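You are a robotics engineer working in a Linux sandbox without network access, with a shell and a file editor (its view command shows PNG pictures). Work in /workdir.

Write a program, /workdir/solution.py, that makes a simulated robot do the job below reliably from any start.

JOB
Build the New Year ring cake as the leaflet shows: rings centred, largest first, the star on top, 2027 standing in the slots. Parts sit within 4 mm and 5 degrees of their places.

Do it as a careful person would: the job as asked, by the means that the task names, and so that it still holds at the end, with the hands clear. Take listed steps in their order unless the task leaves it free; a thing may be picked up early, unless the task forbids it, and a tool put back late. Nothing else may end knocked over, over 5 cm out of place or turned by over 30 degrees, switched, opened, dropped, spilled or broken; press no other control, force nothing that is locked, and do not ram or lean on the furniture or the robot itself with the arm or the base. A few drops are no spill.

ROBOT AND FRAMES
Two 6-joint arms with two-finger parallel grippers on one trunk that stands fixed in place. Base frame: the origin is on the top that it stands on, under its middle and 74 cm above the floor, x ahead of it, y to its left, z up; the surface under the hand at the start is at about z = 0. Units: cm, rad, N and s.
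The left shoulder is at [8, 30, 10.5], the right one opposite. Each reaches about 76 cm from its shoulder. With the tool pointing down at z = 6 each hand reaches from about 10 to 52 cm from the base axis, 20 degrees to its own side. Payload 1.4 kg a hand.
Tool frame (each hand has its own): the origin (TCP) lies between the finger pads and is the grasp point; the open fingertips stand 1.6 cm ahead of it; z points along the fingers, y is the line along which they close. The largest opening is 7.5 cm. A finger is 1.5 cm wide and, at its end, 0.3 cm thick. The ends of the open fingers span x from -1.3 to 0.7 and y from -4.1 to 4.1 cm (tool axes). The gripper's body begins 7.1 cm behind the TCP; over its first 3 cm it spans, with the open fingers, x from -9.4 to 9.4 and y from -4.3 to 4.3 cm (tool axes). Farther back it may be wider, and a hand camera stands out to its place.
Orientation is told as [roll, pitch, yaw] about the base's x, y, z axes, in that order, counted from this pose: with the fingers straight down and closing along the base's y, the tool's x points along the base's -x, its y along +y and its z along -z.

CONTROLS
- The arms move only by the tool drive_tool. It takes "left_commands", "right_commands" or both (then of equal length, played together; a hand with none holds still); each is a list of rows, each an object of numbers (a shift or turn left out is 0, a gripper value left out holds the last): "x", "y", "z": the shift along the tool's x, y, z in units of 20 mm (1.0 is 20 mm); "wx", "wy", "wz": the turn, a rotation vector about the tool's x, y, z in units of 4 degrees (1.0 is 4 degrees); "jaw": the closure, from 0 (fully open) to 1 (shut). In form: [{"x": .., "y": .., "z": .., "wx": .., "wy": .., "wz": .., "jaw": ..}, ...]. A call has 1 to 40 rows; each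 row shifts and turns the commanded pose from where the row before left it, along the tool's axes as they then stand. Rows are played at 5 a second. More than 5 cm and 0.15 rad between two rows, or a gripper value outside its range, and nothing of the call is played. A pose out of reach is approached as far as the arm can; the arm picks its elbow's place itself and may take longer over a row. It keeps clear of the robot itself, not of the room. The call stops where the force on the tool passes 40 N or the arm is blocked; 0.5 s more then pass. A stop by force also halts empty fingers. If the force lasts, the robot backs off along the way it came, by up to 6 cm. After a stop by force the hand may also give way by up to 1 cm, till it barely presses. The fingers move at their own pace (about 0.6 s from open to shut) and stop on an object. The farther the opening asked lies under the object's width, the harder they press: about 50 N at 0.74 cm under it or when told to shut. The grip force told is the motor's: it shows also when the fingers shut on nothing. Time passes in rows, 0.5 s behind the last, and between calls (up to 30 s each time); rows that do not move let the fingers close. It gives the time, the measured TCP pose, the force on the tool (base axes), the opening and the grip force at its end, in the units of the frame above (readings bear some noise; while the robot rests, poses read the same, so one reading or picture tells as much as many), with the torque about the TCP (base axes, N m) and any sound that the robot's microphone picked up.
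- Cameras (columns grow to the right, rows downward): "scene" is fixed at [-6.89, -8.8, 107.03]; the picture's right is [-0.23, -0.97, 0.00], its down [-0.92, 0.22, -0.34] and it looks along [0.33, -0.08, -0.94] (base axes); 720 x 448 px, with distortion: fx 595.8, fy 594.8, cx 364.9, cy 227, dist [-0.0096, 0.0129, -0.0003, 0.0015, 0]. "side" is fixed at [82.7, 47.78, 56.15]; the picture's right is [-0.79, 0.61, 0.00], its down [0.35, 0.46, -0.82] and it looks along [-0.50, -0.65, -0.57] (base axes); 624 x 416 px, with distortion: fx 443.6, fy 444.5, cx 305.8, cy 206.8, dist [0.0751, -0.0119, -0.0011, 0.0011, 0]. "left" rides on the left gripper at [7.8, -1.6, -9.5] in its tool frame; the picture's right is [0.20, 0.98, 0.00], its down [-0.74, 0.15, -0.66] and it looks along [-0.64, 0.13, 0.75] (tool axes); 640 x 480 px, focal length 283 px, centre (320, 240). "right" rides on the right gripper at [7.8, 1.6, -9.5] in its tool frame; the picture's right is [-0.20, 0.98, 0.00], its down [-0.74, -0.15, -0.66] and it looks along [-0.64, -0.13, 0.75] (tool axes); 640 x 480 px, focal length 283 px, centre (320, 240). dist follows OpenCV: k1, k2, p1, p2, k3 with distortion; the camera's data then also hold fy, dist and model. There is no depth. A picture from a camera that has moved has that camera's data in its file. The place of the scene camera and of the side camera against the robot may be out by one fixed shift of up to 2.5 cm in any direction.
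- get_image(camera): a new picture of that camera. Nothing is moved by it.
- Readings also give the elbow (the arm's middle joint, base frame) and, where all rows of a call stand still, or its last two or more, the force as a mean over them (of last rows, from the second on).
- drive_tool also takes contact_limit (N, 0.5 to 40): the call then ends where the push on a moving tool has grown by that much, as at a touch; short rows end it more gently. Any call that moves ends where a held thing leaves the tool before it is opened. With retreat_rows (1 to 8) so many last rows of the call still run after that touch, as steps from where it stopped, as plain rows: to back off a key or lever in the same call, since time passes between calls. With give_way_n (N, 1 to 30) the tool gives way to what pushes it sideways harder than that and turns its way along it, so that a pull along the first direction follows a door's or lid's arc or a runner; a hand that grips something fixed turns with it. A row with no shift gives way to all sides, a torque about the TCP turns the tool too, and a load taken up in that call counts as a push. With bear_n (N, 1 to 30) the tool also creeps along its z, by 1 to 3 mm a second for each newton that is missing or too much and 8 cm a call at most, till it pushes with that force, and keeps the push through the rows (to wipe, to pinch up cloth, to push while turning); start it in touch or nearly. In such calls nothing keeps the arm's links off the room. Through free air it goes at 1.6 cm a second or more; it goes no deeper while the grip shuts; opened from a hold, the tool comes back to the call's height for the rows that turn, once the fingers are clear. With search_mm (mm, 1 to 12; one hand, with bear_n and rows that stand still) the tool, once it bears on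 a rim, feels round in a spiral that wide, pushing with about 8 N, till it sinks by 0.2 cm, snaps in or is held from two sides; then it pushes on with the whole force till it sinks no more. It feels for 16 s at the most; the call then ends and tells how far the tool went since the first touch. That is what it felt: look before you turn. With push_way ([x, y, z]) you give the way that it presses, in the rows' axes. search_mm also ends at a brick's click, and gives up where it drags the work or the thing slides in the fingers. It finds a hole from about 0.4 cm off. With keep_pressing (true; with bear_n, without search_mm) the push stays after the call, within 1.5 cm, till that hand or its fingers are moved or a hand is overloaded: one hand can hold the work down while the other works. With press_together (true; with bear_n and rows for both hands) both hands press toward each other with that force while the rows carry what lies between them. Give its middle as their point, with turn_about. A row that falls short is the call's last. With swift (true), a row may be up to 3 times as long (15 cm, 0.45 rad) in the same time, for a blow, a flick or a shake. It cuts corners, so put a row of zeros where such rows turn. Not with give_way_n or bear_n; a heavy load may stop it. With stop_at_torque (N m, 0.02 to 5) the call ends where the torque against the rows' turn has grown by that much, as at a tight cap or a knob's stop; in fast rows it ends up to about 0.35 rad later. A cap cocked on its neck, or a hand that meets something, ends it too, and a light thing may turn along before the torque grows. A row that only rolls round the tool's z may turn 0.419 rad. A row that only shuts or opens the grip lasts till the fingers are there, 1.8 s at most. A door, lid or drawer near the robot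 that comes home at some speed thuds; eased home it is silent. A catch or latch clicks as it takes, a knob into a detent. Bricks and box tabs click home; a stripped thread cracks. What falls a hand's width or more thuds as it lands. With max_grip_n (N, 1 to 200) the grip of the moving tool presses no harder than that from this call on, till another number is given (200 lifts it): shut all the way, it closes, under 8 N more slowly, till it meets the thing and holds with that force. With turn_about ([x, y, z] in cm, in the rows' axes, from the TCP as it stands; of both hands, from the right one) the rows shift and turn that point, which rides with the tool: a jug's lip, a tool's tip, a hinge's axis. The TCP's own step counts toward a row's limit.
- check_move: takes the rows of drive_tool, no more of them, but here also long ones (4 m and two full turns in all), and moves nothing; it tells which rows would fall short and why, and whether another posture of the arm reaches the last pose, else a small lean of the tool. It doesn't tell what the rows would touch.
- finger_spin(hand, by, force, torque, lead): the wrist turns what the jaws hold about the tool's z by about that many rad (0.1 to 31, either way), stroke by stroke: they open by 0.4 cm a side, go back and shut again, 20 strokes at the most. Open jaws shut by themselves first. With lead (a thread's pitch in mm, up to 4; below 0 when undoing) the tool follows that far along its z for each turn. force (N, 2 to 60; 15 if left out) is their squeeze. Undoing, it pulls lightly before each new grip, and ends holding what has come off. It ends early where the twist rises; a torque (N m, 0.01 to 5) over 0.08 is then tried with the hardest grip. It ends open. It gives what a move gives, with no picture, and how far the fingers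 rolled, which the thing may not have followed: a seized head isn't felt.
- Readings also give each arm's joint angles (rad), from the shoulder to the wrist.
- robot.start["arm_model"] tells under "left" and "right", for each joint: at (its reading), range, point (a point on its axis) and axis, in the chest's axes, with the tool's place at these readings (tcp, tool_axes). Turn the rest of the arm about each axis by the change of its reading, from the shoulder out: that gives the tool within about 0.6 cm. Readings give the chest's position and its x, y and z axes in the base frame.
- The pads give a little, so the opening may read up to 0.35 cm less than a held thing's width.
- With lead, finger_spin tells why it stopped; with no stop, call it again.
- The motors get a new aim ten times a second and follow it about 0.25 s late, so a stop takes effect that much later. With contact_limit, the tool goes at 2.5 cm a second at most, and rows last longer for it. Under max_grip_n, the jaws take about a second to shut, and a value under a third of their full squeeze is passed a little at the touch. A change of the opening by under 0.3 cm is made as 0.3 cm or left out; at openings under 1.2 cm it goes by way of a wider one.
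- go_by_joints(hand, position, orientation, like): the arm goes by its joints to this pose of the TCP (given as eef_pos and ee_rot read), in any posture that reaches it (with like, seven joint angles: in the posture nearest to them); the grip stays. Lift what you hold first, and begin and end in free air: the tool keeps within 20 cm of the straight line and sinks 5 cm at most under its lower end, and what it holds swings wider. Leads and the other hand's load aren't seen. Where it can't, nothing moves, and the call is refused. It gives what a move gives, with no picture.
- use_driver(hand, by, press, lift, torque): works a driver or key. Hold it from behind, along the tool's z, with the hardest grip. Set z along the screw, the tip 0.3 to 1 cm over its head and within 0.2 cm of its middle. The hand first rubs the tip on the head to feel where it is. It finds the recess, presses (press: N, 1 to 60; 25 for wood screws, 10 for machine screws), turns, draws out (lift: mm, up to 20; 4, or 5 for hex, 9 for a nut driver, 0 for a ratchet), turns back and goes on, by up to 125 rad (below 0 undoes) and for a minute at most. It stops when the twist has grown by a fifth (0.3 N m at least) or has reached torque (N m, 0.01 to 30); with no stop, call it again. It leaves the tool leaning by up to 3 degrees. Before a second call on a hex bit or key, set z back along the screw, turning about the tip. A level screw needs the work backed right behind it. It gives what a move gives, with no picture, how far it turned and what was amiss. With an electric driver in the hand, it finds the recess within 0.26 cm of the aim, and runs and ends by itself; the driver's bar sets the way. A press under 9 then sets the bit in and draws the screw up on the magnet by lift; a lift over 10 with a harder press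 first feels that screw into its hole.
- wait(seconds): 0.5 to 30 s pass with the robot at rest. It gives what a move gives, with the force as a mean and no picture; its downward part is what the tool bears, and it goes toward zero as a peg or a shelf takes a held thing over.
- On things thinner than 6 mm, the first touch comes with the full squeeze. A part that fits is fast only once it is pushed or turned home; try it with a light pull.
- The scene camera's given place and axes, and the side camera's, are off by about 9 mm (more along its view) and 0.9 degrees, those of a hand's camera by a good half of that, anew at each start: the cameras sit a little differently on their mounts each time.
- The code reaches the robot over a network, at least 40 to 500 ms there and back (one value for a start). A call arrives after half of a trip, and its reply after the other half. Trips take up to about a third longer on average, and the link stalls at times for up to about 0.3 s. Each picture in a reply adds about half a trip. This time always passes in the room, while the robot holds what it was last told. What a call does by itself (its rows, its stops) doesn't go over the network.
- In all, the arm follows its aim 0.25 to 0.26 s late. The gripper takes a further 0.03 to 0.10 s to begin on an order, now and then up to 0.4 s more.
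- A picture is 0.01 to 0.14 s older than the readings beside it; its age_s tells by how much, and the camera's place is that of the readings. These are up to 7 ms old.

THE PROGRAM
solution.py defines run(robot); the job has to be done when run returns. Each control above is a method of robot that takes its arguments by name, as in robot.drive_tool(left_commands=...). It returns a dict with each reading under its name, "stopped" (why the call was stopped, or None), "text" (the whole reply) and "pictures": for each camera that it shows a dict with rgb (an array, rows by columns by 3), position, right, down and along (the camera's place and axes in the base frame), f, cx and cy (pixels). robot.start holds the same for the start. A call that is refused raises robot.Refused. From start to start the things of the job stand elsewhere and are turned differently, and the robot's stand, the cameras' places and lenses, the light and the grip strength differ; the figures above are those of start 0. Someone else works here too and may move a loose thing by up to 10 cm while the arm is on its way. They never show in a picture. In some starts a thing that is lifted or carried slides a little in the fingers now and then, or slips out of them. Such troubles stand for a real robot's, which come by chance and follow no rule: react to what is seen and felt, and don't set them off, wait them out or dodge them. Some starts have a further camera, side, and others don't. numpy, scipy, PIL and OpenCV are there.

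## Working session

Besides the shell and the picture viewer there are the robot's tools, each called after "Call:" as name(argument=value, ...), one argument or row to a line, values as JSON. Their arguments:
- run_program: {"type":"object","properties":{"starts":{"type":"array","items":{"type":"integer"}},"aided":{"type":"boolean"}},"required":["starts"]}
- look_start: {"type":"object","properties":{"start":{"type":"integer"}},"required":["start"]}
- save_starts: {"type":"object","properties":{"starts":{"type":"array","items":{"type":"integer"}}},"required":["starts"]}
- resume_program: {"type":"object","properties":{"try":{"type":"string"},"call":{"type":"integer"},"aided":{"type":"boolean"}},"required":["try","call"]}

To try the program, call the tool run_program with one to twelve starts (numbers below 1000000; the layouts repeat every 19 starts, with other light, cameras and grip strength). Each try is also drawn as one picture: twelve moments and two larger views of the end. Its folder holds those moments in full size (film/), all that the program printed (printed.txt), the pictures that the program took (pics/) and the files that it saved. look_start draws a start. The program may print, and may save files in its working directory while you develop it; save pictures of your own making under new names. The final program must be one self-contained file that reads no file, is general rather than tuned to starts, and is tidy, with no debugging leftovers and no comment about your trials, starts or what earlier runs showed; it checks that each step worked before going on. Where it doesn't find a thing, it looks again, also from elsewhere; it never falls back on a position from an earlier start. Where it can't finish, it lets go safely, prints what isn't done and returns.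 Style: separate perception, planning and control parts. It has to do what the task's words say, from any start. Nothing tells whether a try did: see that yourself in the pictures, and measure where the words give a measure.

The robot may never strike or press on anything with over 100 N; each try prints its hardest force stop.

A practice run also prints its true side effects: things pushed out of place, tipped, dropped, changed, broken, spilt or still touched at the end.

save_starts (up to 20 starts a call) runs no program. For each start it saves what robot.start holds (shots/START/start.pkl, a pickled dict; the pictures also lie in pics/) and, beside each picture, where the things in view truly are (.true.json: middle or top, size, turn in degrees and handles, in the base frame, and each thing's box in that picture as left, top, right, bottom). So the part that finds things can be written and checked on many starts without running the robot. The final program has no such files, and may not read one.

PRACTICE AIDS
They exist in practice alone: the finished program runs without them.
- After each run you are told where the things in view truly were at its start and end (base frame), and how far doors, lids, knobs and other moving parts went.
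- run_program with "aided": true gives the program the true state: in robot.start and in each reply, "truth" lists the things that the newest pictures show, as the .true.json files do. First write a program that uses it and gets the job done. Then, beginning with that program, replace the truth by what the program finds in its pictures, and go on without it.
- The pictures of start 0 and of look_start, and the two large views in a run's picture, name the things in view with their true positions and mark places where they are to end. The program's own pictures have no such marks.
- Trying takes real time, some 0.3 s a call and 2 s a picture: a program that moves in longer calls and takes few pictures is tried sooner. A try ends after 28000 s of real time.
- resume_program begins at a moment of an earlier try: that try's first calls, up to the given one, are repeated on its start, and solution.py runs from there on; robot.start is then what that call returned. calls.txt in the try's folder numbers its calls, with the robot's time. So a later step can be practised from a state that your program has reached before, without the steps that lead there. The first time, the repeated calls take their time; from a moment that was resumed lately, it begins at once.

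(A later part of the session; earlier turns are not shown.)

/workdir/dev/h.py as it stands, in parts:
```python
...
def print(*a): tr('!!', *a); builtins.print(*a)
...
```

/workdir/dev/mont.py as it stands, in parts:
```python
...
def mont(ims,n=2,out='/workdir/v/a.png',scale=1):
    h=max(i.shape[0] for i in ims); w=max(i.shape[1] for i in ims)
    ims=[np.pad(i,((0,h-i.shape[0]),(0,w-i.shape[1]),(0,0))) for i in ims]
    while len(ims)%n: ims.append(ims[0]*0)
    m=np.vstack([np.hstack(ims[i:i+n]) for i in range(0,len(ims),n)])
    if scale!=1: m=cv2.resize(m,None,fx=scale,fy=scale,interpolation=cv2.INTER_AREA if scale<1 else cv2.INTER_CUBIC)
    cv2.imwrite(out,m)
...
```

Call:
run_program(
  starts=[500,501,502,503,504,505,506,507,508,509],
)

```text
start 500: the program ran to its end; ended at 1523 s after 775 calls; force stops 0; side effects: none; picture: runs/058_start500/film.png
truly, at the start (base frame, cm): slate cake board middle [36.5, -26.0, 1.0], turned -90.0 degrees; almond ring middle [24.5, 8.5, 1.1], turned -92.0 degrees; almond ring middle [46.8, -66.1, 1.1], turned -104.0 degrees; almond ring middle [40.4, -3.6, 1.1], turned -92.0 degrees; almond ring middle [36.7, -50.7, 1.1], turned -104.0 degrees; almond ring middle [27.8, -63.6, 1.1], turned -104.0 degrees; almond ring middle [43.9, 11.1, 1.1], turned -92.0 degrees; almond ring middle [24.5, 8.5, 1.1], turned -92.0 degrees; almond ring middle [46.8, -66.1, 1.1], turned -104.0 degrees; almond ring middle [40.4, -3.6, 1.1], turned -92.0 degrees; almond ring middle [36.7, -50.7, 1.1], turned -104.0 degrees; chocolate star topper middle [20.2, -6.3, 3.9], turned -92.0 degrees; chocolate figure two middle [19.4, -23.7, 3.7], turned -97.0 degrees; chocolate figure zero middle [17.9, -35.7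, 3.7], turned -97.0 degrees; chocolate figure two middle [18.7, -29.7, 3.7], turned -97.0 degrees; chocolate figure seven middle [20.1, -17.8, 3.7], turned -97.0 degrees
truly, at the end (base frame, cm): slate cake board middle [36.5, -26.0, 1.0], turned -90.0 degrees; almond ring middle [39.1, -26.0, 1.9], turned -158.0 degrees; almond ring middle [38.9, -26.1, 3.3], turned -18.0 degrees; almond ring middle [39.0, -26.0, 4.7], turned -134.0 degrees; almond ring middle [39.0, -25.9, 6.1], turned -66.0 degrees; almond ring middle [39.0, -26.0, 7.5], turned -30.0 degrees; almond ring middle [38.9, -25.9, 8.9], turned 116.0 degrees; almond ring middle [39.1, -25.9, 10.3], turned -124.0 degrees; almond ring middle [38.9, -25.9, 11.7], turned -61.0 degrees; almond ring middle [39.1, -26.0, 13.1], turned -105.0 degrees; almond ring middle [39.0, -26.0, 14.5], turned -74.0 degrees; chocolate star topper middle [39.0, -26.0, 17.6], turned -90.0 degrees; chocolate figure two middle [26.3, -28.4, 4.1], turned -91.0 degrees; chocolate figure zero middle [26.3, -23.4, 4.1], turned -90.0 degrees; chocolate figure two middle [26.2, -18.4, 4.1], turned -90.0 degrees; chocolate figure seven middle [26.2, -33.6, 4.1], turned -90.0 degrees
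 202 s  Moved the 16.0 cm ring with the right hand; it is 0.07 cm from its place.
 264 s  Moved the 14.8 cm ring with the right hand; it is 0.43 cm from its place.
 348 s  Pushed the 16.0 cm ring with the right hand; it is 0.09 cm from its place.
 387 s  Pushed the 14.8 cm ring with the right hand; it is 0.17 cm from its place.
 447 s  Moved the 13.6 cm ring with the right hand; it is 0.07 cm from its place.
 498 s  Moved the 12.4 cm ring with the right hand; it is 0.11 cm from its place.
 567 s  Moved the 11.2 cm ring with the right hand; it is 0.20 cm from its place.
 633 s  Moved the 10.0 cm ring with the right hand; it is 0.14 cm from its place.
 671 s  Pushed the 11.2 cm ring with the right hand; it is 0.05 cm from its place.
 731 s  Trouble: the 10.0 cm ring is not where it was
 855 s  Pushed the 11.2 cm ring with the right hand; it is 0.01 cm from its place.
 911 s  Moved the 10.0 cm ring with the right hand; it is 0.10 cm from its place.
 970 s  Moved the 8.8 cm ring with the right hand; it is 0.11 cm from its place.
1046 s  Moved the 7.6 cm ring with the right hand; it is 0.13 cm from its place.
1093 s  Moved the 6.4 cm ring with the right hand; it is 0.11 cm from its place.
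1149 s  Moved the 5.2 cm ring with the right hand; it is 0.04 cm from its place.
1214 s  Moved the star with the right hand; it is 0.07 cm from its place.
1274 s  Moved a figure 0 with the right hand; it is 0.11 cm from its place.
1326 s  Moved a figure 7 with the right hand; it is 0.28 cm from its place.
1406 s  Moved a figure 2 with the right hand; it is 0.04 cm from its place.
1455 s  Moved a figure 2 with the right hand; it is 0.03 cm from its place.
The cake is built.

start 501: the program ran to its end; ended at 1149 s after 707 calls; force stops 0; side effects: none; picture: runs/058_start501/film.png
truly, at the start (base frame, cm): slate cake board middle [41.9, -20.5, 1.0], turned -91.0 degrees; almond ring middle [29.4, 13.1, 1.1], turned -92.0 degrees; almond ring middle [55.5, -54.5, 1.1], turned -89.0 degrees; almond ring middle [45.3, 1.0, 1.1], turned -92.0 degrees; almond ring middle [41.7, -42.3, 1.1], turned -89.0 degrees; almond ring middle [36.5, -57.1, 1.1], turned -89.0 degrees; almond ring middle [48.8, 15.7, 1.1], turned -92.0 degrees; almond ring middle [29.4, 13.1, 1.1], turned -92.0 degrees; almond ring middle [55.5, -54.5, 1.1], turned -89.0 degrees; almond ring middle [45.3, 1.0, 1.1], turned -92.0 degrees; almond ring middle [41.7, -42.3, 1.1], turned -89.0 degrees; chocolate star topper middle [25.2, -1.8, 3.9], turned -92.0 degrees; chocolate figure two middle [18.8, -19.7, 3.7], turned -76.0 degrees; chocolate figure zero middle [21.7, -31.4, 3.7], turned -76.0 degrees; chocolate figure two middle [20.2, -25.6, 3.7], turned -76.0 degrees; chocolate figure seven middle [17.3, -14.0, 3.7], turned -76.0 degrees
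truly, at the end (base frame, cm): slate cake board middle [41.9, -20.5, 1.0], turned -91.0 degrees; almond ring middle [44.5, -20.5, 1.9], turned -122.0 degrees; almond ring middle [44.3, -20.6, 3.3], turned -23.0 degrees; almond ring middle [44.6, -20.6, 4.7], turned -100.0 degrees; almond ring middle [44.3, -20.5, 6.1], turned -65.0 degrees; almond ring middle [44.4, -20.6, 7.5], turned -37.0 degrees; almond ring middle [44.5, -20.6, 8.9], turned -86.0 degrees; almond ring middle [44.5, -20.6, 10.3], turned -121.0 degrees; almond ring middle [44.4, -20.5, 11.7], turned -63.0 degrees; almond ring middle [44.4, -20.4, 13.1], turned -105.0 degrees; almond ring middle [44.5, -20.6, 14.5], turned -60.0 degrees; chocolate star topper middle [44.5, -20.6, 17.6], turned -91.0 degrees; chocolate figure two middle [31.7, -12.9, 4.1], turned -90.0 degrees; chocolate figure zero middle [31.7, -18.0, 4.1], turned -91.0 degrees; chocolate figure two middle [31.6, -22.8, 4.1], turned -90.0 degrees; chocolate figure seven middle [31.6, -28.0, 4.1], turned -91.0 degrees
 193 s  Moved the 16.0 cm ring with the right hand; it is 0.08 cm from its place.
 257 s  Moved the 14.8 cm ring with the right hand; it is 0.18 cm from its place.
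 303 s  Moved the 13.6 cm ring with the right hand; it is 0.19 cm from its place.
 366 s  Moved the 12.4 cm ring with the right hand; it is 0.30 cm from its place.
 420 s  Pushed the 12.4 cm ring with the right hand; it is 0.89 cm from its place.
 458 s  Pushed the 12.4 cm ring with the right hand; it is 0.09 cm from its place.
 517 s  Moved the 11.2 cm ring with the right hand; it is 0.09 cm from its place.
 589 s  Moved the 10.0 cm ring with the left hand; it is 33.20 cm from its place.
 667 s  Moved the 10.0 cm ring with the right hand; it is 0.10 cm from its place.
 717 s  Moved the 8.8 cm ring with the right hand; it is 0.04 cm from its place.
 766 s  Moved the 7.6 cm ring with the right hand; it is 0.08 cm from its place.
 814 s  Moved the 6.4 cm ring with the right hand; it is 0.07 cm from its place.
 856 s  Moved the 5.2 cm ring with the right hand; it is 0.09 cm from its place.
 940 s  Moved the star with the right hand; it is 0.06 cm from its place.
 990 s  Moved a figure 7 with the right hand; it is 0.29 cm from its place.
1033 s  Moved a figure 2 with the right hand; it is 0.03 cm from its place.
1083 s  Moved a figure 0 with the right hand; it is 0.14 cm from its place.
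1123 s  Moved a figure 2 with the right hand; it is 0.09 cm from its place.
The cake is built.

start 502: the program ran to its end; ended at 1165 s after 695 calls; force stops 0; side effects: rc ring9 broken; picture: runs/058_start502/film.png
truly, at the start (base frame, cm): slate cake board middle [42.4, -21.4, 1.0], turned -88.0 degrees; almond ring middle [23.8, 13.2, 1.1], turned -88.0 degrees; almond ring middle [44.6, -55.4, 1.1], turned -88.0 degrees; almond ring middle [40.5, 2.4, 1.1], turned -88.0 degrees; almond ring middle [30.7, -43.5, 1.1], turned -88.0 degrees; almond ring middle [25.7, -58.4, 1.1], turned -88.0 degrees; almond ring middle [42.9, 17.3, 1.1], turned -88.0 degrees; almond ring middle [23.8, 13.2, 1.1], turned -88.0 degrees; almond ring middle [44.6, -55.4, 1.1], turned -88.0 degrees; almond ring middle [40.5, 2.4, 1.1], turned -88.0 degrees; almond ring middle [30.7, -43.5, 1.1], turned -88.0 degrees; chocolate star topper middle [20.7, -1.9, 3.9], turned -88.0 degrees; chocolate figure two middle [21.6, -17.9, 3.7], turned -100.0 degrees; chocolate figure zero middle [19.5, -29.7, 3.7], turned -100.0 degrees; chocolate figure two middle [20.5, -23.8, 3.7], turned -100.0 degrees; chocolate figure seven middle [22.7, -12.1, 3.7], turned -100.0 degrees
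truly, at the end (base frame, cm): slate cake board middle [42.4, -21.4, 1.0], turned -88.0 degrees; almond ring middle [44.9, -21.2, 1.9], turned -160.0 degrees; almond ring middle [44.8, -21.5, 3.3], turned -28.0 degrees; almond ring middle [45.0, -21.3, 4.7], turned -111.0 degrees; almond ring middle [45.0, -21.3, 6.1], turned -63.0 degrees; almond ring middle [44.9, -21.2, 7.5], turned -6.0 degrees; almond ring middle [45.0, -21.2, 8.9], turned -150.0 degrees; almond ring middle [45.0, -21.3, 10.3], turned -120.0 degrees; almond ring middle [45.0, -21.4, 11.7], turned -72.0 degrees; almond ring middle [44.9, -21.3, 13.1], turned -103.0 degrees; almond ring middle [45.0, -21.3, 14.5], turned -88.0 degrees; chocolate star topper middle [45.1, -21.3, 17.6], turned -88.0 degrees; chocolate figure two middle [31.9, -14.1, 4.1], turned -88.0 degrees; chocolate figure zero middle [32.1, -19.2, 4.1], turned -88.0 degrees; chocolate figure two middle [32.3, -24.3, 4.1], turned -88.0 degrees; chocolate figure seven middle [32.5, -29.4, 4.1], turned -88.0 degrees
 191 s  Moved the 16.0 cm ring with the right hand; it is 0.31 cm from its place.
 222 s  Pushed the 16.0 cm ring with the right hand; it is 0.05 cm from its place.
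 282 s  Moved the 14.8 cm ring with the right hand; it is 0.18 cm from its place.
 334 s  Moved the 13.6 cm ring with the right hand; it is 0.11 cm from its place.
 392 s  Moved the 12.4 cm ring with the right hand; it is 0.05 cm from its place.
 442 s  Moved the 11.2 cm ring with the right hand; it is 0.09 cm from its place.
 500 s  Moved the 10.0 cm ring with the left hand; it is 34.03 cm from its place.
 577 s  Moved the 10.0 cm ring with the right hand; it is 0.07 cm from its place.
 626 s  Moved the 8.8 cm ring with the right hand; it is 0.09 cm from its place.
 678 s  Moved the 7.6 cm ring with the right hand; it is 0.13 cm from its place.
 713 s  Moved the 6.4 cm ring with the right hand; it is 0.11 cm from its place.
 725 s  Trouble: the 5.2 cm ring is not where it was
 794 s  Moved the 5.2 cm ring with the right hand; it is 0.03 cm from its place.
 852 s  Moved the star with the right hand; it is 25.74 cm from its place.
 902 s  Moved the star with the right hand; it is 0.16 cm from its place.
 941 s  Moved a figure 7 with the right hand; it is 0.07 cm from its place.
1022 s  Moved a figure 2 with the right hand; it is 0.05 cm from its place.
1093 s  Moved a figure 0 with the right hand; it is 0.04 cm from its place.
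1139 s  Moved a figure 2 with the right hand; it is 0.03 cm from its place.
The cake is built.

start 503: the program ran to its end; ended at 968 s after 583 calls; force stops 0; side effects: none; picture: runs/058_start503/film.png
truly, at the start (base frame, cm): slate cake board middle [42.9, -21.2, 1.0], turned -93.0 degrees; almond ring middle [29.4, 13.5, 1.1], turned -91.0 degrees; almond ring middle [52.7, -56.5, 1.1], turned -83.0 degrees; almond ring middle [45.6, 1.8, 1.1], turned -91.0 degrees; almond ring middle [37.8, -45.9, 1.1], turned -83.0 degrees; almond ring middle [34.2, -61.1, 1.1], turned -83.0 degrees; almond ring middle [48.7, 16.6, 1.1], turned -91.0 degrees; almond ring middle [29.4, 13.5, 1.1], turned -91.0 degrees; almond ring middle [52.7, -56.5, 1.1], turned -83.0 degrees; almond ring middle [45.6, 1.8, 1.1], turned -91.0 degrees; almond ring middle [37.8, -45.9, 1.1], turned -83.0 degrees; chocolate star topper middle [25.5, -1.4, 3.9], turned -91.0 degrees; chocolate figure two middle [22.2, -19.1, 3.7], turned -104.0 degrees; chocolate figure zero middle [19.3, -30.8, 3.7], turned -104.0 degrees; chocolate figure two middle [20.7, -24.9, 3.7], turned -104.0 degrees; chocolate figure seven middle [23.6, -13.3, 3.7], turned -104.0 degrees
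truly, at the end (base frame, cm): slate cake board middle [42.9, -21.2, 1.0], turned -93.0 degrees; almond ring middle [45.3, -21.4, 1.9], turned -125.0 degrees; almond ring middle [45.2, -21.2, 3.3], turned -61.0 degrees; almond ring middle [45.4, -21.2, 4.7], turned -129.0 degrees; almond ring middle [45.3, -21.2, 6.1], turned -39.0 degrees; almond ring middle [45.3, -21.2, 7.5], turned -9.0 degrees; almond ring middle [45.5, -21.3, 8.9], turned -87.0 degrees; almond ring middle [45.3, -21.2, 10.3], turned -123.0 degrees; almond ring middle [45.5, -21.3, 11.7], turned -45.0 degrees; almond ring middle [45.4, -21.2, 13.1], turned -108.0 degrees; almond ring middle [45.4, -21.2, 14.5], turned -47.0 degrees; chocolate star topper middle [45.3, -21.2, 17.6], turned -94.0 degrees; chocolate figure two middle [33.0, -13.1, 4.1], turned -93.0 degrees; chocolate figure zero middle [32.7, -18.3, 4.1], turned -93.0 degrees; chocolate figure two middle [32.6, -23.1, 4.1], turned -93.0 degrees; chocolate figure seven middle [32.3, -28.3, 4.1], turned -93.0 degrees
 190 s  Moved the 16.0 cm ring with the right hand; it is 0.11 cm from its place.
 245 s  Moved the 14.8 cm ring with the right hand; it is 0.21 cm from its place.
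 298 s  Moved the 13.6 cm ring with the right hand; it is 0.09 cm from its place.
 344 s  Moved the 12.4 cm ring with the right hand; it is 0.16 cm from its place.
 401 s  Moved the 11.2 cm ring with the right hand; it is 0.05 cm from its place.
 459 s  Moved the 10.0 cm ring with the left hand; it is 33.21 cm from its place.
 528 s  Moved the 10.0 cm ring with the right hand; it is 0.12 cm from its place.
 568 s  Moved the 8.8 cm ring with the right hand; it is 0.06 cm from its place.
 614 s  Moved the 7.6 cm ring with the right hand; it is 0.08 cm from its place.
 660 s  Moved the 6.4 cm ring with the right hand; it is 0.04 cm from its place.
 700 s  Moved the 5.2 cm ring with the right hand; it is 0.14 cm from its place.
 754 s  Moved the star with the right hand; it is 0.11 cm from its place.
 809 s  Moved a figure 7 with the right hand; it is 0.12 cm from its place.
 851 s  Moved a figure 2 with the right hand; it is 0.07 cm from its place.
 889 s  Moved a figure 0 with the right hand; it is 0.11 cm from its place.
 938 s  Moved a figure 2 with the right hand; it is 0.03 cm from its place.
The cake is built.

start 504: the program ran to its end; ended at 1031 s after 546 calls; force stops 0; side effects: none; picture: runs/058_start504/film.png
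truly, at the start (base frame, cm): slate cake board middle [36.2, -26.0, 1.0], turned -94.0 degrees; almond ring middle [24.1, 8.4, 1.1], turned -92.0 degrees; almond ring middle [46.3, -63.5, 1.1], turned -87.0 degrees; almond ring middle [40.1, -3.5, 1.1], turned -92.0 degrees; almond ring middle [32.3, -51.7, 1.1], turned -87.0 degrees; almond ring middle [27.5, -66.6, 1.1], turned -87.0 degrees; almond ring middle [43.5, 11.2, 1.1], turned -92.0 degrees; almond ring middle [24.1, 8.4, 1.1], turned -92.0 degrees; almond ring middle [46.3, -63.5, 1.1], turned -87.0 degrees; almond ring middle [40.1, -3.5, 1.1], turned -92.0 degrees; almond ring middle [32.3, -51.7, 1.1], turned -87.0 degrees; chocolate star topper middle [20.0, -6.5, 3.9], turned -92.0 degrees; chocolate figure two middle [18.1, -22.5, 3.7], turned -97.0 degrees; chocolate figure zero middle [16.7, -34.5, 3.7], turned -97.0 degrees; chocolate figure two middle [17.4, -28.5, 3.7], turned -97.0 degrees; chocolate figure seven middle [18.8, -16.7, 3.7], turned -97.0 degrees
truly, at the end (base frame, cm): slate cake board middle [36.2, -26.0, 1.0], turned -94.0 degrees; almond ring middle [38.6, -26.3, 1.9], turned -162.0 degrees; almond ring middle [38.8, -26.2, 3.3], turned -16.0 degrees; almond ring middle [38.7, -26.1, 4.7], turned -140.0 degrees; almond ring middle [38.7, -26.3, 6.1], turned -56.0 degrees; almond ring middle [38.7, -26.2, 7.5], turned -19.0 degrees; almond ring middle [38.6, -26.3, 8.9], turned -136.0 degrees; almond ring middle [38.7, -26.2, 10.3], turned -124.0 degrees; almond ring middle [38.7, -26.1, 11.7], turned -45.0 degrees; almond ring middle [38.8, -26.2, 13.1], turned -109.0 degrees; almond ring middle [38.6, -26.2, 14.5], turned -48.0 degrees; chocolate star topper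 middle [38.6, -26.3, 17.6], turned -95.0 degrees; chocolate figure two middle [25.8, -27.8, 4.1], turned -94.0 degrees; chocolate figure zero middle [26.1, -22.7, 4.1], turned -94.0 degrees; chocolate figure two middle [26.5, -17.8, 4.1], turned -94.0 degrees; chocolate figure seven middle [25.4, -32.9, 4.1], turned -94.0 degrees
 201 s  Moved the 16.0 cm ring with the right hand; it is 0.06 cm from its place.
 265 s  Moved the 14.8 cm ring with the right hand; it is 0.07 cm from its place.
 327 s  Moved the 13.6 cm ring with the right hand; it is 0.08 cm from its place.
 388 s  Moved the 12.4 cm ring with the right hand; it is 0.05 cm from its place.
 468 s  Moved the 11.2 cm ring with the right hand; it is 0.04 cm from its place.
 526 s  Moved the 10.0 cm ring with the right hand; it is 0.07 cm from its place.
 572 s  Moved the 8.8 cm ring with the right hand; it is 0.08 cm from its place.
 634 s  Moved the 7.6 cm ring with the right hand; it is 0.06 cm from its place.
 678 s  Moved the 6.4 cm ring with the right hand; it is 0.11 cm from its place.
 716 s  Moved the 5.2 cm ring with the right hand; it is 0.10 cm from its place.
 784 s  Moved the star with the right hand; it is 0.12 cm from its place.
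 844 s  Moved a figure 0 with the right hand; it is 0.06 cm from its place.
 904 s  Moved a figure 7 with the right hand; it is 0.07 cm from its place.
 949 s  Moved a figure 2 with the right hand; it is 0.09 cm from its place.
 999 s  Moved a figure 2 with the right hand; it is 0.06 cm from its place.
The cake is built.

start 505: the program ran to its end; ended at 1955 s after 1125 calls; force stops 0; side effects: none; picture: runs/058_start505/film.png
truly, at the start (base frame, cm): slate cake board middle [38.2, 4.7, 1.0], turned -90.0 degrees; almond ring middle [24.3, 38.9, 1.1], turned -92.0 degrees; almond ring middle [43.5, -35.8, 1.1], turned -100.0 degrees; almond ring middle [40.3, 26.9, 1.1], turned -92.0 degrees; almond ring middle [32.3, -21.2, 1.1], turned -100.0 degrees; almond ring middle [24.4, -34.7, 1.1], turned -100.0 degrees; almond ring middle [43.7, 41.6, 1.1], turned -92.0 degrees; almond ring middle [24.3, 38.9, 1.1], turned -92.0 degrees; almond ring middle [43.5, -35.8, 1.1], turned -100.0 degrees; almond ring middle [40.3, 26.9, 1.1], turned -92.0 degrees; almond ring middle [32.3, -21.2, 1.1], turned -100.0 degrees; chocolate star topper middle [20.2, 24.0, 3.9], turned -92.0 degrees; chocolate figure two middle [15.8, 6.6, 3.7], turned -116.0 degrees; chocolate figure zero middle [10.6, -4.3, 3.7], turned -116.0 degrees; chocolate figure two middle [13.2, 1.2, 3.7], turned -116.0 degrees; chocolate figure seven middle [18.4, 11.9, 3.7], turned -116.0 degrees
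truly, at the end (base frame, cm): slate cake board middle [38.2, 4.7, 1.0], turned -90.0 degrees; almond ring middle [40.8, 4.7, 1.9], turned -165.0 degrees; almond ring middle [40.5, 4.7, 3.3], turned -30.0 degrees; almond ring middle [40.8, 4.7, 4.7], turned -116.0 degrees; almond ring middle [40.6, 4.7, 6.1], turned -99.0 degrees; almond ring middle [40.7, 4.8, 7.5], turned -13.0 degrees; almond ring middle [40.7, 4.7, 8.9], turned -152.0 degrees; almond ring middle [40.7, 4.7, 10.3], turned -117.0 degrees; almond ring middle [40.8, 4.8, 11.7], turned -75.0 degrees; almond ring middle [40.8, 4.7, 13.1], turned -104.0 degrees; almond ring middle [40.6, 4.9, 14.5], turned -74.0 degrees; chocolate star topper middle [40.6, 5.0, 17.6], turned -90.0 degrees; chocolate figure two middle [27.9, 12.3, 4.1], turned -89.0 degrees; chocolate figure zero middle [28.0, 7.1, 4.1], turned -90.0 degrees; chocolate figure two middle [29.9, 3.0, 2.1], turned -11.0 degrees; chocolate figure seven middle [28.0, -2.9, 4.1], turned -89.0 degrees
 188 s  Moved the 16.0 cm ring with the left hand; it is 0.05 cm from its place.
 256 s  Moved the 14.8 cm ring with the right hand; it is 0.24 cm from its place.
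 330 s  Moved the 13.6 cm ring with the left hand; it is 0.13 cm from its place.
 389 s  Moved the 12.4 cm ring with the right hand; it is 0.41 cm from its place.
 437 s  Pushed the 12.4 cm ring with the left hand; it is 0.17 cm from its place.
 497 s  Moved the 11.2 cm ring with the right hand; it is 0.13 cm from its place.
 552 s  Moved the 10.0 cm ring with the left hand; it is 0.03 cm from its place.
 593 s  Moved the 8.8 cm ring with the left hand; it is 0.04 cm from its place.
 652 s  Moved the 7.6 cm ring with the right hand; it is 0.01 cm from its place.
 702 s  Moved the 6.4 cm ring with the left hand; it is 0.09 cm from its place.
 747 s  Moved the 5.2 cm ring with the right hand; it is 0.18 cm from its place.
 815 s  Moved the star with the left hand; it is 0.24 cm from its place.
 863 s  Moved a figure 2 with the left hand; it is 0.07 cm from its place.
 969 s  Moved a figure 0 with the left hand; it is 0.13 cm from its place.
1042 s  Moved a figure 2 with the left hand; it is 0.47 cm from its place.
1083 s  Moved a figure 2 with the left hand; it is 0.28 cm from its place.
1142 s  Moved a figure 7 with the left hand; it is 0.14 cm from its place.
1264 s  Moved a figure 2 with the left hand; it is 0.27 cm from its place.
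1379 s  Moved a figure 2 with the left hand; it is 0.06 cm from its place.
1539 s  Moved a figure 2 with the left hand; it is 1.19 cm from its place.
1588 s  Moved a figure 2 with the left hand; it is 0.82 cm from its place.
1628 s  Moved a figure 2 with the left hand; it is 1.94 cm from its place.
1630 s  Trouble: a figure 2 has moved
1834 s  Trouble: a figure 0 is not where it was
1937 s  Moved a figure 0 with the right hand; it is 0.07 cm from its place.
Giving up: a figure 2 is out of reach
Not in place: a figure 2.

start 506: the program ran to its end; ended at 990 s after 675 calls; force stops 0; side effects: none; picture: runs/058_start506/film.png
truly, at the start (base frame, cm): slate cake board middle [39.7, -21.0, 1.0], turned -92.0 degrees; almond ring middle [30.2, 12.5, 1.1], turned -90.0 degrees; almond ring middle [48.1, -61.1, 1.1], turned -103.0 degrees; almond ring middle [46.5, 1.0, 1.1], turned -90.0 degrees; almond ring middle [37.8, -45.9, 1.1], turned -103.0 degrees; almond ring middle [29.1, -59.0, 1.1], turned -103.0 degrees; almond ring middle [49.5, 15.8, 1.1], turned -90.0 degrees; almond ring middle [30.2, 12.5, 1.1], turned -90.0 degrees; almond ring middle [48.1, -61.1, 1.1], turned -103.0 degrees; almond ring middle [46.5, 1.0, 1.1], turned -90.0 degrees; almond ring middle [37.8, -45.9, 1.1], turned -103.0 degrees; chocolate star topper middle [26.5, -2.5, 3.9], turned -90.0 degrees; chocolate figure two middle [19.6, -17.8, 3.7], turned -89.0 degrees; chocolate figure zero middle [19.8, -29.8, 3.7], turned -89.0 degrees; chocolate figure two middle [19.7, -23.7, 3.7], turned -89.0 degrees; chocolate figure seven middle [19.5, -11.8, 3.7], turned -89.0 degrees
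truly, at the end (base frame, cm): slate cake board middle [39.7, -21.0, 1.0], turned -92.0 degrees; almond ring middle [42.1, -21.0, 1.9], turned -123.0 degrees; almond ring middle [42.2, -21.2, 3.3], turned -64.0 degrees; almond ring middle [42.2, -21.2, 4.7], turned -92.0 degrees; almond ring middle [42.2, -21.0, 6.1], turned -70.0 degrees; almond ring middle [42.2, -21.0, 7.5], turned -46.0 degrees; almond ring middle [42.2, -21.0, 8.9], turned -87.0 degrees; almond ring middle [42.2, -21.0, 10.3], turned -108.0 degrees; almond ring middle [42.2, -21.0, 11.7], turned -31.0 degrees; almond ring middle [42.0, -21.0, 13.1], turned -80.0 degrees; almond ring middle [42.3, -21.0, 14.5], turned -76.0 degrees; chocolate star topper middle [42.3, -21.0, 17.6], turned -92.0 degrees; chocolate figure two middle [29.4, -23.2, 4.1], turned -92.0 degrees; chocolate figure zero middle [29.6, -18.3, 4.1], turned -92.0 degrees; chocolate figure two middle [29.6, -13.2, 4.1], turned -92.0 degrees; chocolate figure seven middle [29.2, -28.3, 4.1], turned -92.0 degrees
 169 s  Moved the 16.0 cm ring with the right hand; it is 0.10 cm from its place.
 220 s  Moved the 14.8 cm ring with the right hand; it is 0.34 cm from its place.
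 243 s  Pushed the 14.8 cm ring with the right hand; it is 0.12 cm from its place.
 286 s  Moved the 13.6 cm ring with the right hand; it is 0.40 cm from its place.
 347 s  Pushed the 14.8 cm ring with the right hand; it is 0.09 cm from its place.
 376 s  Pushed the 13.6 cm ring with the right hand; it is 0.14 cm from its place.
 439 s  Moved the 12.4 cm ring with the right hand; it is 0.10 cm from its place.
 484 s  Moved the 11.2 cm ring with the right hand; it is 0.07 cm from its place.
 542 s  Moved the 10.0 cm ring with the left hand; it is 33.11 cm from its place.
 599 s  Moved the 10.0 cm ring with the right hand; it is 0.06 cm from its place.
 637 s  Moved the 8.8 cm ring with the right hand; it is 0.00 cm from its place.
 672 s  Moved the 7.6 cm ring with the right hand; it is 0.09 cm from its place.
 682 s  Trouble: the 6.4 cm ring is not where it was
 730 s  Moved the 6.4 cm ring with the right hand; it is 0.23 cm from its place.
 766 s  Moved the 5.2 cm ring with the right hand; it is 0.07 cm from its place.
 809 s  Moved the star with the right hand; it is 0.15 cm from its place.
 854 s  Moved a figure 7 with the right hand; it is 0.11 cm from its place.
 892 s  Moved a figure 2 with the right hand; it is 0.07 cm from its place.
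 930 s  Moved a figure 0 with the right hand; it is 0.14 cm from its place.
 966 s  Moved a figure 2 with the right hand; it is 0.03 cm from its place.
The cake is built.

start 507: the program ran to its end; ended at 880 s after 457 calls; force stops 0; side effects: rc ring0 broken; picture: runs/058_start507/film.png
truly, at the start (base frame, cm): slate cake board middle [41.5, -21.0, 1.0], turned -90.0 degrees; almond ring middle [27.9, 13.3, 1.1], turned -89.0 degrees; almond ring middle [50.9, -60.6, 1.1], turned -98.0 degrees; almond ring middle [44.5, 2.2, 1.1], turned -89.0 degrees; almond ring middle [39.3, -46.4, 1.1], turned -98.0 degrees; almond ring middle [31.8, -60.2, 1.1], turned -98.0 degrees; almond ring middle [47.1, 17.0, 1.1], turned -89.0 degrees; almond ring middle [27.9, 13.3, 1.1], turned -89.0 degrees; almond ring middle [50.9, -60.6, 1.1], turned -98.0 degrees; almond ring middle [44.5, 2.2, 1.1], turned -89.0 degrees; almond ring middle [39.3, -46.4, 1.1], turned -98.0 degrees; chocolate star topper middle [24.6, -1.8, 3.9], turned -89.0 degrees; chocolate figure two middle [18.8, -17.7, 3.7], turned -92.0 degrees; chocolate figure zero middle [18.4, -29.7, 3.7], turned -92.0 degrees; chocolate figure two middle [18.6, -23.7, 3.7], turned -92.0 degrees; chocolate figure seven middle [18.9, -11.8, 3.7], turned -92.0 degrees
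truly, at the end (base frame, cm): slate cake board middle [41.5, -21.0, 1.0], turned -90.0 degrees; almond ring middle [44.0, -20.8, 1.8], turned -165.0 degrees; almond ring middle [45.2, -20.4, 3.0], turned 21.0 degrees; almond ring middle [44.5, 2.2, 1.1], turned -89.0 degrees; almond ring middle [39.3, -46.4, 1.1], turned -98.0 degrees; almond ring middle [31.8, -60.2, 1.1], turned -98.0 degrees; almond ring middle [47.1, 17.0, 1.1], turned -89.0 degrees; almond ring middle [27.9, 13.3, 1.1], turned -89.0 degrees; almond ring middle [50.9, -60.6, 1.1], turned -98.0 degrees; almond ring middle [44.5, 2.2, 1.1], turned -89.0 degrees; almond ring middle [39.3, -46.4, 1.1], turned -98.0 degrees; chocolate star topper middle [24.6, -1.8, 3.9], turned -89.0 degrees; chocolate figure two middle [18.8, -17.7, 3.7], turned -92.0 degrees; chocolate figure zero middle [18.4, -29.7, 3.7], turned -92.0 degrees; chocolate figure two middle [18.6, -23.7, 3.7], turned -92.0 degrees; chocolate figure seven middle [18.9, -11.8, 3.7], turned -92.0 degrees
 178 s  Moved the 16.0 cm ring with the right hand; it is 0.11 cm from its place.
 223 s  Moved the 14.8 cm ring with the right hand; it is 0.89 cm from its place.
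 280 s  Pushed the 14.8 cm ring with the right hand; it is 0.68 cm from its place.
 324 s  Pushed the 16.0 cm ring with the right hand; it is 0.02 cm from its place.
 358 s  Trouble: the 14.8 cm ring is not where it was
 397 s  Trouble: the 14.8 cm ring is not where it was
 440 s  Trouble: the 14.8 cm ring is not where it was
 480 s  Trouble: the 14.8 cm ring is not where it was
 522 s  Trouble: the 14.8 cm ring is not where it was
 585 s  Trouble: the 14.8 cm ring gives too much in the fingers
 639 s  Pushed the 16.0 cm ring with the right hand; it is 0.13 cm from its place.
 728 s  Moved the 14.8 cm ring with the right hand; it is 0.79 cm from its place.
 752 s  Trouble: the 14.8 cm ring gives too much in the fingers
 794 s  Trouble: the 14.8 cm ring gives too much in the fingers
 845 s  Trouble: the right arm was stopped: stopped in row 1 (right hand): the held thing left the tool; the commanded pose is now the measured one
Giving up: the 14.8 cm ring does not get to its place
Not in place: the 14.8 cm ring, the 13.6 cm ring, the 12.4 cm ring, the 11.2 cm ring, the 10.0 cm ring, the 8.8 cm ring, the 7.6 cm ring, the 6.4 cm ring, the 5.2 cm ring, the star, a figure 2, a figure 0, a figure 2, a figure 7.

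start 508: the program ran to its end; ended at 757 s after 522 calls; force stops 0; side effects: none; picture: runs/058_start508/film.png
truly, at the start (base frame, cm): slate cake board middle [35.7, -26.4, 1.0], turned -91.0 degrees; almond ring middle [24.8, 8.8, 1.1], turned -89.0 degrees; almond ring middle [42.0, -65.6, 1.1], turned -104.0 degrees; almond ring middle [41.2, -2.5, 1.1], turned -89.0 degrees; almond ring middle [31.8, -50.2, 1.1], turned -104.0 degrees; almond ring middle [23.0, -63.2, 1.1], turned -104.0 degrees; almond ring middle [44.0, 12.3, 1.1], turned -89.0 degrees; almond ring middle [24.8, 8.8, 1.1], turned -89.0 degrees; almond ring middle [42.0, -65.6, 1.1], turned -104.0 degrees; almond ring middle [41.2, -2.5, 1.1], turned -89.0 degrees; almond ring middle [31.8, -50.2, 1.1], turned -104.0 degrees; chocolate star topper middle [21.3, -6.3, 3.9], turned -89.0 degrees; chocolate figure two middle [14.8, -23.2, 3.7], turned -88.0 degrees; chocolate figure zero middle [15.1, -35.2, 3.7], turned -88.0 degrees; chocolate figure two middle [14.9, -29.2, 3.7], turned -88.0 degrees; chocolate figure seven middle [14.6, -17.3, 3.7], turned -88.0 degrees
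truly, at the end (base frame, cm): slate cake board middle [35.7, -26.4, 1.0], turned -91.0 degrees; almond ring middle [38.2, -26.3, 1.9], turned -159.0 degrees; almond ring middle [38.1, -26.5, 3.3], turned -25.0 degrees; almond ring middle [38.0, -26.3, 4.7], turned -135.0 degrees; almond ring middle [38.3, -26.4, 6.1], turned -76.0 degrees; almond ring middle [38.3, -26.5, 7.5], turned -33.0 degrees; almond ring middle [38.2, -26.4, 8.9], turned -132.0 degrees; almond ring middle [38.1, -26.5, 10.3], turned -121.0 degrees; almond ring middle [38.3, -26.4, 11.7], turned -105.0 degrees; almond ring middle [38.4, -26.5, 13.1], turned -106.0 degrees; almond ring middle [38.2, -26.5, 14.5], turned -76.0 degrees; chocolate star topper middle [38.2, -26.5, 17.6], turned -92.0 degrees; chocolate figure two middle [25.6, -18.7, 4.1], turned -91.0 degrees; chocolate figure zero middle [25.5, -23.7, 4.1], turned -91.0 degrees; chocolate figure two middle [25.4, -28.6, 4.1], turned -91.0 degrees; chocolate figure seven middle [25.3, -33.8, 4.1], turned -91.0 degrees
 160 s  Moved the 16.0 cm ring with the right hand; it is 0.09 cm from its place.
 207 s  Moved the 14.8 cm ring with the right hand; it is 0.13 cm from its place.
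 258 s  Moved the 13.6 cm ring with the right hand; it is 0.20 cm from its place.
 301 s  Moved the 12.4 cm ring with the right hand; it is 0.15 cm from its place.
 347 s  Moved the 11.2 cm ring with the right hand; it is 0.15 cm from its place.
 397 s  Moved the 10.0 cm ring with the right hand; it is 0.05 cm from its place.
 426 s  Moved the 8.8 cm ring with the right hand; it is 0.10 cm from its place.
 462 s  Moved the 7.6 cm ring with the right hand; it is 0.11 cm from its place.
 492 s  Moved the 6.4 cm ring with the right hand; it is 0.17 cm from its place.
 521 s  Moved the 5.2 cm ring with the right hand; it is 0.08 cm from its place.
 560 s  Moved the star with the right hand; it is 0.04 cm from its place.
 609 s  Moved a figure 0 with the right hand; it is 0.05 cm from its place.
 653 s  Moved a figure 7 with the right hand; it is 0.08 cm from its place.
 688 s  Moved a figure 2 with the right hand; it is 0.09 cm from its place.
 730 s  Moved a figure 2 with the right hand; it is 0.07 cm from its place.
The cake is built.

start 509: the program ran to its end; ended at 977 s after 629 calls; force stops 0; side effects: none; picture: runs/058_start509/film.png
truly, at the start (base frame, cm): slate cake board middle [36.5, -26.0, 1.0], turned -90.0 degrees; almond ring middle [24.3, 8.5, 1.1], turned -92.0 degrees; almond ring middle [31.6, -62.2, 1.1], turned -91.0 degrees; almond ring middle [40.2, -3.7, 1.1], turned -92.0 degrees; almond ring middle [18.4, -49.3, 1.1], turned -91.0 degrees; almond ring middle [12.6, -63.9, 1.1], turned -91.0 degrees; almond ring middle [43.7, 11.0, 1.1], turned -92.0 degrees; almond ring middle [24.3, 8.5, 1.1], turned -92.0 degrees; almond ring middle [31.6, -62.2, 1.1], turned -91.0 degrees; almond ring middle [40.2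, -3.7, 1.1], turned -92.0 degrees; almond ring middle [18.4, -49.3, 1.1], turned -91.0 degrees; chocolate star topper middle [20.0, -6.4, 3.9], turned -92.0 degrees; chocolate figure two middle [15.9, -22.8, 3.7], turned -87.0 degrees; chocolate figure zero middle [16.5, -34.8, 3.7], turned -87.0 degrees; chocolate figure two middle [16.2, -28.8, 3.7], turned -87.0 degrees; chocolate figure seven middle [15.7, -16.9, 3.7], turned -87.0 degrees
truly, at the end (base frame, cm): slate cake board middle [36.5, -26.0, 1.0], turned -90.0 degrees; almond ring middle [39.0, -26.0, 1.9], turned -157.0 degrees; almond ring middle [39.0, -25.9, 3.3], turned -52.0 degrees; almond ring middle [39.0, -26.0, 4.7], turned -134.0 degrees; almond ring middle [39.0, -26.0, 6.1], turned -22.0 degrees; almond ring middle [39.1, -26.0, 7.5], turned 9.0 degrees; almond ring middle [39.1, -26.0, 8.9], turned -132.0 degrees; almond ring middle [39.1, -25.9, 10.3], turned -123.0 degrees; almond ring middle [39.0, -26.0, 11.7], turned -74.0 degrees; almond ring middle [39.1, -25.8, 13.1], turned -101.0 degrees; almond ring middle [39.0, -25.9, 14.5], turned -45.0 degrees; chocolate star topper middle [39.0, -25.9, 17.6], turned -89.0 degrees; chocolate figure two middle [26.2, -18.5, 4.1], turned -90.0 degrees; chocolate figure zero middle [26.3, -23.4, 4.1], turned -90.0 degrees; chocolate figure two middle [26.2, -28.4, 4.1], turned -90.0 degrees; chocolate figure seven middle [26.2, -33.6, 4.1], turned -90.0 degrees
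 177 s  Moved the 16.0 cm ring with the right hand; it is 0.02 cm from its place.
 233 s  Moved the 14.8 cm ring with the right hand; it is 0.12 cm from its place.
 286 s  Moved the 13.6 cm ring with the right hand; it is 0.05 cm from its place.
 332 s  Moved the 12.4 cm ring with the right hand; it is 0.05 cm from its place.
 378 s  Moved the 11.2 cm ring with the right hand; it is 0.10 cm from its place.
 433 s  Moved the 10.0 cm ring with the right hand; it is 0.06 cm from its place.
 471 s  Moved the 8.8 cm ring with the right hand; it is 0.12 cm from its place.
 505 s  Moved the 7.6 cm ring with the right hand; it is 0.04 cm from its place.
 552 s  Moved the 6.4 cm ring with the right hand; it is 0.17 cm from its place.
 588 s  Moved the 5.2 cm ring with the right hand; it is 0.10 cm from its place.
 634 s  Moved the star with the right hand; it is 0.06 cm from its place.
 681 s  Moved a figure 0 with the right hand; it is 0.01 cm from its place.
 722 s  Moved a figure 2 with the right hand; it is 0.09 cm from its place.
 806 s  Moved a figure 7 with the right hand; it is 0.09 cm from its place.
 853 s  Moved a figure 2 with the right hand; it is 0.09 cm from its place.
 948 s  Moved a figure 2 with the right hand; it is 0.12 cm from its place.
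The cake is built.
```

```bash
cd /workdir; ls runs/058_start505 runs/058_start505/film; ls runs/058_start505/pics | wc -l; ls runs/058_start505/pics | tail -5; head -5 runs/058_start505/calls.txt; cmp solution.py dev/lib.py && echo same
```

```text
runs/058_start505:
calls.txt
film
film.png
pics
printed.txt
solution.py

runs/058_start505/film:
00_0s.png
01_50s.png
02_98s.png
03_181s.png
04_296s.png
05_472s.png
06_647s.png
07_888s.png
08_1093s.png
09_1348s.png
10_1574s.png
11_1955s.png
640
988_left.png
992_left.json
992_left.png
996_left.json
996_left.png
1 0.9 s go_by_joints
2 6.8 s drive_tool
3 7.8 s go_by_joints
4 13.7 s drive_tool
5 13.9 s get_image
same
```

```bash
cd /workdir; for s in 500 501 502 503 504 505 506 507 508 509; do echo $s $(stat -c %y runs/058_start$s/solution.py runs/058_start$s/film.png | cut -c12-19) $(ls -lt --time-style=+%T runs/058_start$s/pics | sed -n '2p;$p' | awk '{print $6}'); done; awk '$2>=700 && $2<=800' runs/058_start502/calls.txt | tr '\n' ';' | cut -c1-1500; echo; ls runs/058_start502/pics | grep png | awk -F_ '$1>=395 && $1<=490' | sort -n | tr '\n' ' '; echo; awk '$2>=175 && $2<=285' runs/058_start507/calls.txt | grep image | tr '\n' ';'; echo; awk '$2>=965 && $2<=1640' runs/058_start505/calls.txt | grep image | awk '{printf "%s:%d ",$1,$2}'; cat dev/mont.py
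```

```text
500 13:14:19 00:00:00 00:00:00 00:00:00
501 13:14:00 00:00:00 00:00:00 00:00:00
502 13:13:55 00:00:00 00:00:00 00:00:00
503 13:14:30 00:00:00 00:00:00 00:00:00
504 13:14:14 00:00:00 00:00:00 00:00:00
505 13:14:19 00:00:00 00:00:00 00:00:00
506 13:14:33 00:00:00 00:00:00 00:00:00
507 13:13:59 00:00:00 00:00:00 00:00:00
508 13:14:00 00:00:00 00:00:00 00:00:00
509 13:14:16 00:00:00 00:00:00 00:00:00
384 704.2 s drive_tool;385 704.5 s get_image;386 706.7 s drive_tool;387 707.9 s drive_tool;388 708.2 s get_image;389 709.7 s drive_tool;390 711.5 s drive_tool;391 713.3 s drive_tool;392 713.7 s get_image;393 718.0 s drive_tool;394 718.3 s get_image;395 720.9 s drive_tool;396 722.2 s drive_tool;397 723.4 s drive_tool;398 724.7 s drive_tool;399 725.0 s get_image;400 727.9 s drive_tool;401 728.2 s get_image;402 734.1 s drive_tool;403 734.4 s get_image;404 743.8 s drive_tool;405 744.2 s get_image;406 746.8 s drive_tool;407 748.1 s drive_tool;408 749.3 s drive_tool;409 749.7 s get_image;410 751.9 s drive_tool;411 753.1 s drive_tool;412 754.3 s drive_tool;413 755.6 s drive_tool;414 756.8 s drive_tool;415 759.6 s drive_tool;416 761.2 s drive_tool;417 761.5 s get_image;418 763.8 s drive_tool;419 764.1 s get_image;420 769.5 s drive_tool;421 769.8 s get_image;422 771.9 s drive_tool;423 773.1 s drive_tool;424 774.4 s drive_tool;425 775.6 s drive_tool;426 776.0 s get_image;427 777.4 s drive_tool;428 778.6 s drive_tool;429 779.9 s drive_tool;430 780.2 s get_image;431 781.6 s drive_tool;432 782.9 s drive_tool;433 784.1 s drive_tool;434 784.4 s get_image;435 785.9 s drive_tool;436 787.1 s drive_tool;437 788.5 s drive_tool;438 788.8 s get_image;439 790.2 s drive_tool;440 792.1 s drive_tool;441 794.0 s drive_tool;442 794.3 s get_image;

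396_right.png 401_right.png 405_right.png 409_right.png 413_right.png 416_right.png 420_right.png 426_right.png 428_right.png 430_right.png 433_right.png 437_right.png 439_right.png 445_right.png 447_right.png 449_right.png 451_right.png 455_right.png 464_right.png 466_right.png 468_right.png 473_right.png 477_right.png 481_right.png 485_right.png 489_right.png 
95 178.0 s get_image;97 182.9 s get_image;100 186.3 s get_image;107 193.5 s get_image;110 200.5 s get_image;112 206.4 s get_image;114 213.3 s get_image;119 218.8 s get_image;123 223.5 s get_image;125 227.4 s get_image;127 231.5 s get_image;129 240.1 s get_image;131 250.0 s get_image;133 255.5 s get_image;135 257.9 s get_image;148 270.9 s get_image;154 276.8 s get_image;157 280.3 s get_image;159 283.2 s get_image;
562:968 564:971 570:979 576:986 578:988 580:993 585:999 589:1003 592:1006 597:1011 601:1015 605:1019 608:1022 613:1027 617:1031 620:1034 623:1037 627:1042 629:1044 633:1049 639:1056 641:1058 643:1061 648:1066 652:1070 656:1074 660:1078 664:1083 666:1086 670:1091 676:1099 678:1101 680:1106 685:1112 689:1116 693:1120 696:1122 701:1128 705:1132 707:1133 710:1136 714:1141 716:1146 718:1152 720:1166 724:1194 729:1228 733:1233 739:1240 741:1242 743:1245 748:1251 751:1253 753:1255 757:1259 761:1264 763:1267 767:1272 773:1279 775:1282 777:1289 782:1294 786:1298 790:1302 795:1307 800:1313 804:1317 808:1321 811:1324 816:1330 820:1334 824:1338 827:1341 832:1346 836:1350 840:1354 843:1357 848:1362 852:1367 856:1371 859:1374 863:1379 865:1383 867:1390 869:1403 873:1431 878:1464 882:1469 888:1477 890:1479 892:1482 897:1488 901:1492 905:1496 908:1499 913:1504 917:1508 921:1512 924:1515 929:1521 933:1525 937:1529 942:1534 946:1539 948:1541 954:1549 960:1556 962:1559 964:1566 969:1571 973:1575 977:1579 980:1582 984:1588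 986:1590 990:1595 996:1602 998:1604 1000:1607 1005:1612 1009:1616 1013:1620 1015:1622 1019:1627 1021:1630 1023:1634 import sys,cv2,numpy as np
def mont(ims,n=2,out='/workdir/v/a.png',scale=1):
    h=max(i.shape[0] for i in ims); w=max(i.shape[1] for i in ims)
    ims=[np.pad(i,((0,h-i.shape[0]),(0,w-i.shape[1]),(0,0))) for i in ims]
    while len(ims)%n: ims.append(ims[0]*0)
    m=np.vstack([np.hstack(ims[i:i+n]) for i in range(0,len(ims),n)])
    if scale!=1: m=cv2.resize(m,None,fx=scale,fy=scale,interpolation=cv2.INTER_AREA if scale<1 else cv2.INTER_CUBIC)
    cv2.imwrite(out,m)
if __name__=='__main__':
    ims=[]
    for f in sys.argv[3:]:
        i=cv2.imread(f); cv2.putText(i,f.split('/')[-1],(5,i.shape[0]-8),0,0.7,(0,255,0),2); ims.append(i)
    mont(ims,int(sys.argv[1]),scale=float(sys.argv[2]))
```

View /workdir/runs/058_start505/film.png

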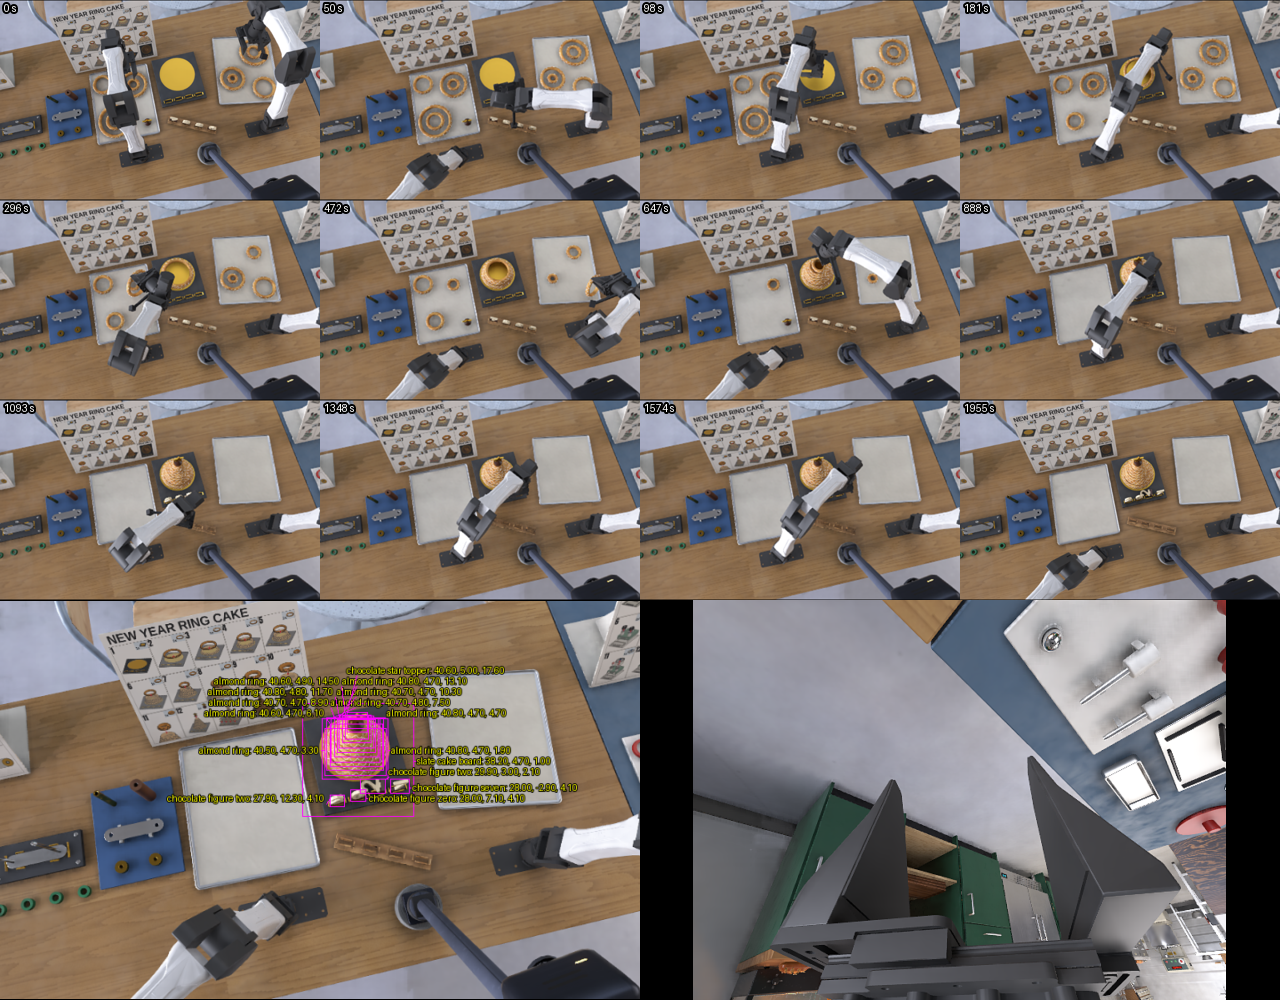

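```bash
cd /workdir; stat -c '%y %z %n' runs/058_start5*/ runs/058_start505/film.png | cut -c12-19,48-55,72-; python3 - <<'E'
import glob,os,sys,cv2,re
sys.path.insert(0,'dev'); from mont import mont
def pics(run):
    fs=sorted(glob.glob(f'runs/{run}/pics/*.png'),key=lambda f:int(os.path.basename(f).split('_')[0]))
    calls=[l.split() for l in open(f'runs/{run}/calls.txt') if 'get_image' in l]
    print(run,len(fs),len(calls))
    return dict(zip([int(c[0]) for c in calls],fs[len(fs)-len(calls):]))
def show(run,calls,out):
    P=pics(run);ims=[]
    for c in calls:
        i=cv2.imread(P[c]);cv2.putText(i,str(c),(5,470),0,1,(0,255,0),2);ims.append(i[:480,:640])
    mont(ims,3,out,0.8)
show('058_start505',[589,597,605,613,623,627,664,761,946],'v/a.png')
show('058_start507',[100,110,112,114,119,123,135,148,157],'v/b.png')
show('058_start502',[394,399,401,403,405,409,417,426,442],'v/c.png')
E
```

```text
13:50:4813:50:48 runs/058_start500/
13:42:1313:42:13 runs/058_start501/
13:43:1613:43:16 runs/058_start502/
13:39:4213:39:42 runs/058_start503/
13:40:3413:40:34 runs/058_start504/
14:07:3014:07:30 runs/058_start505/
13:40:3513:40:35 runs/058_start506/
13:33:2613:33:26 runs/058_start507/
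13:34:1913:34:19 runs/058_start508/
13:42:1013:42:10 runs/058_start509/
00:00:0014:07:30 runs/058_start505/film.png
058_start505 320 316
058_start507 135 131
058_start502 203 199
```

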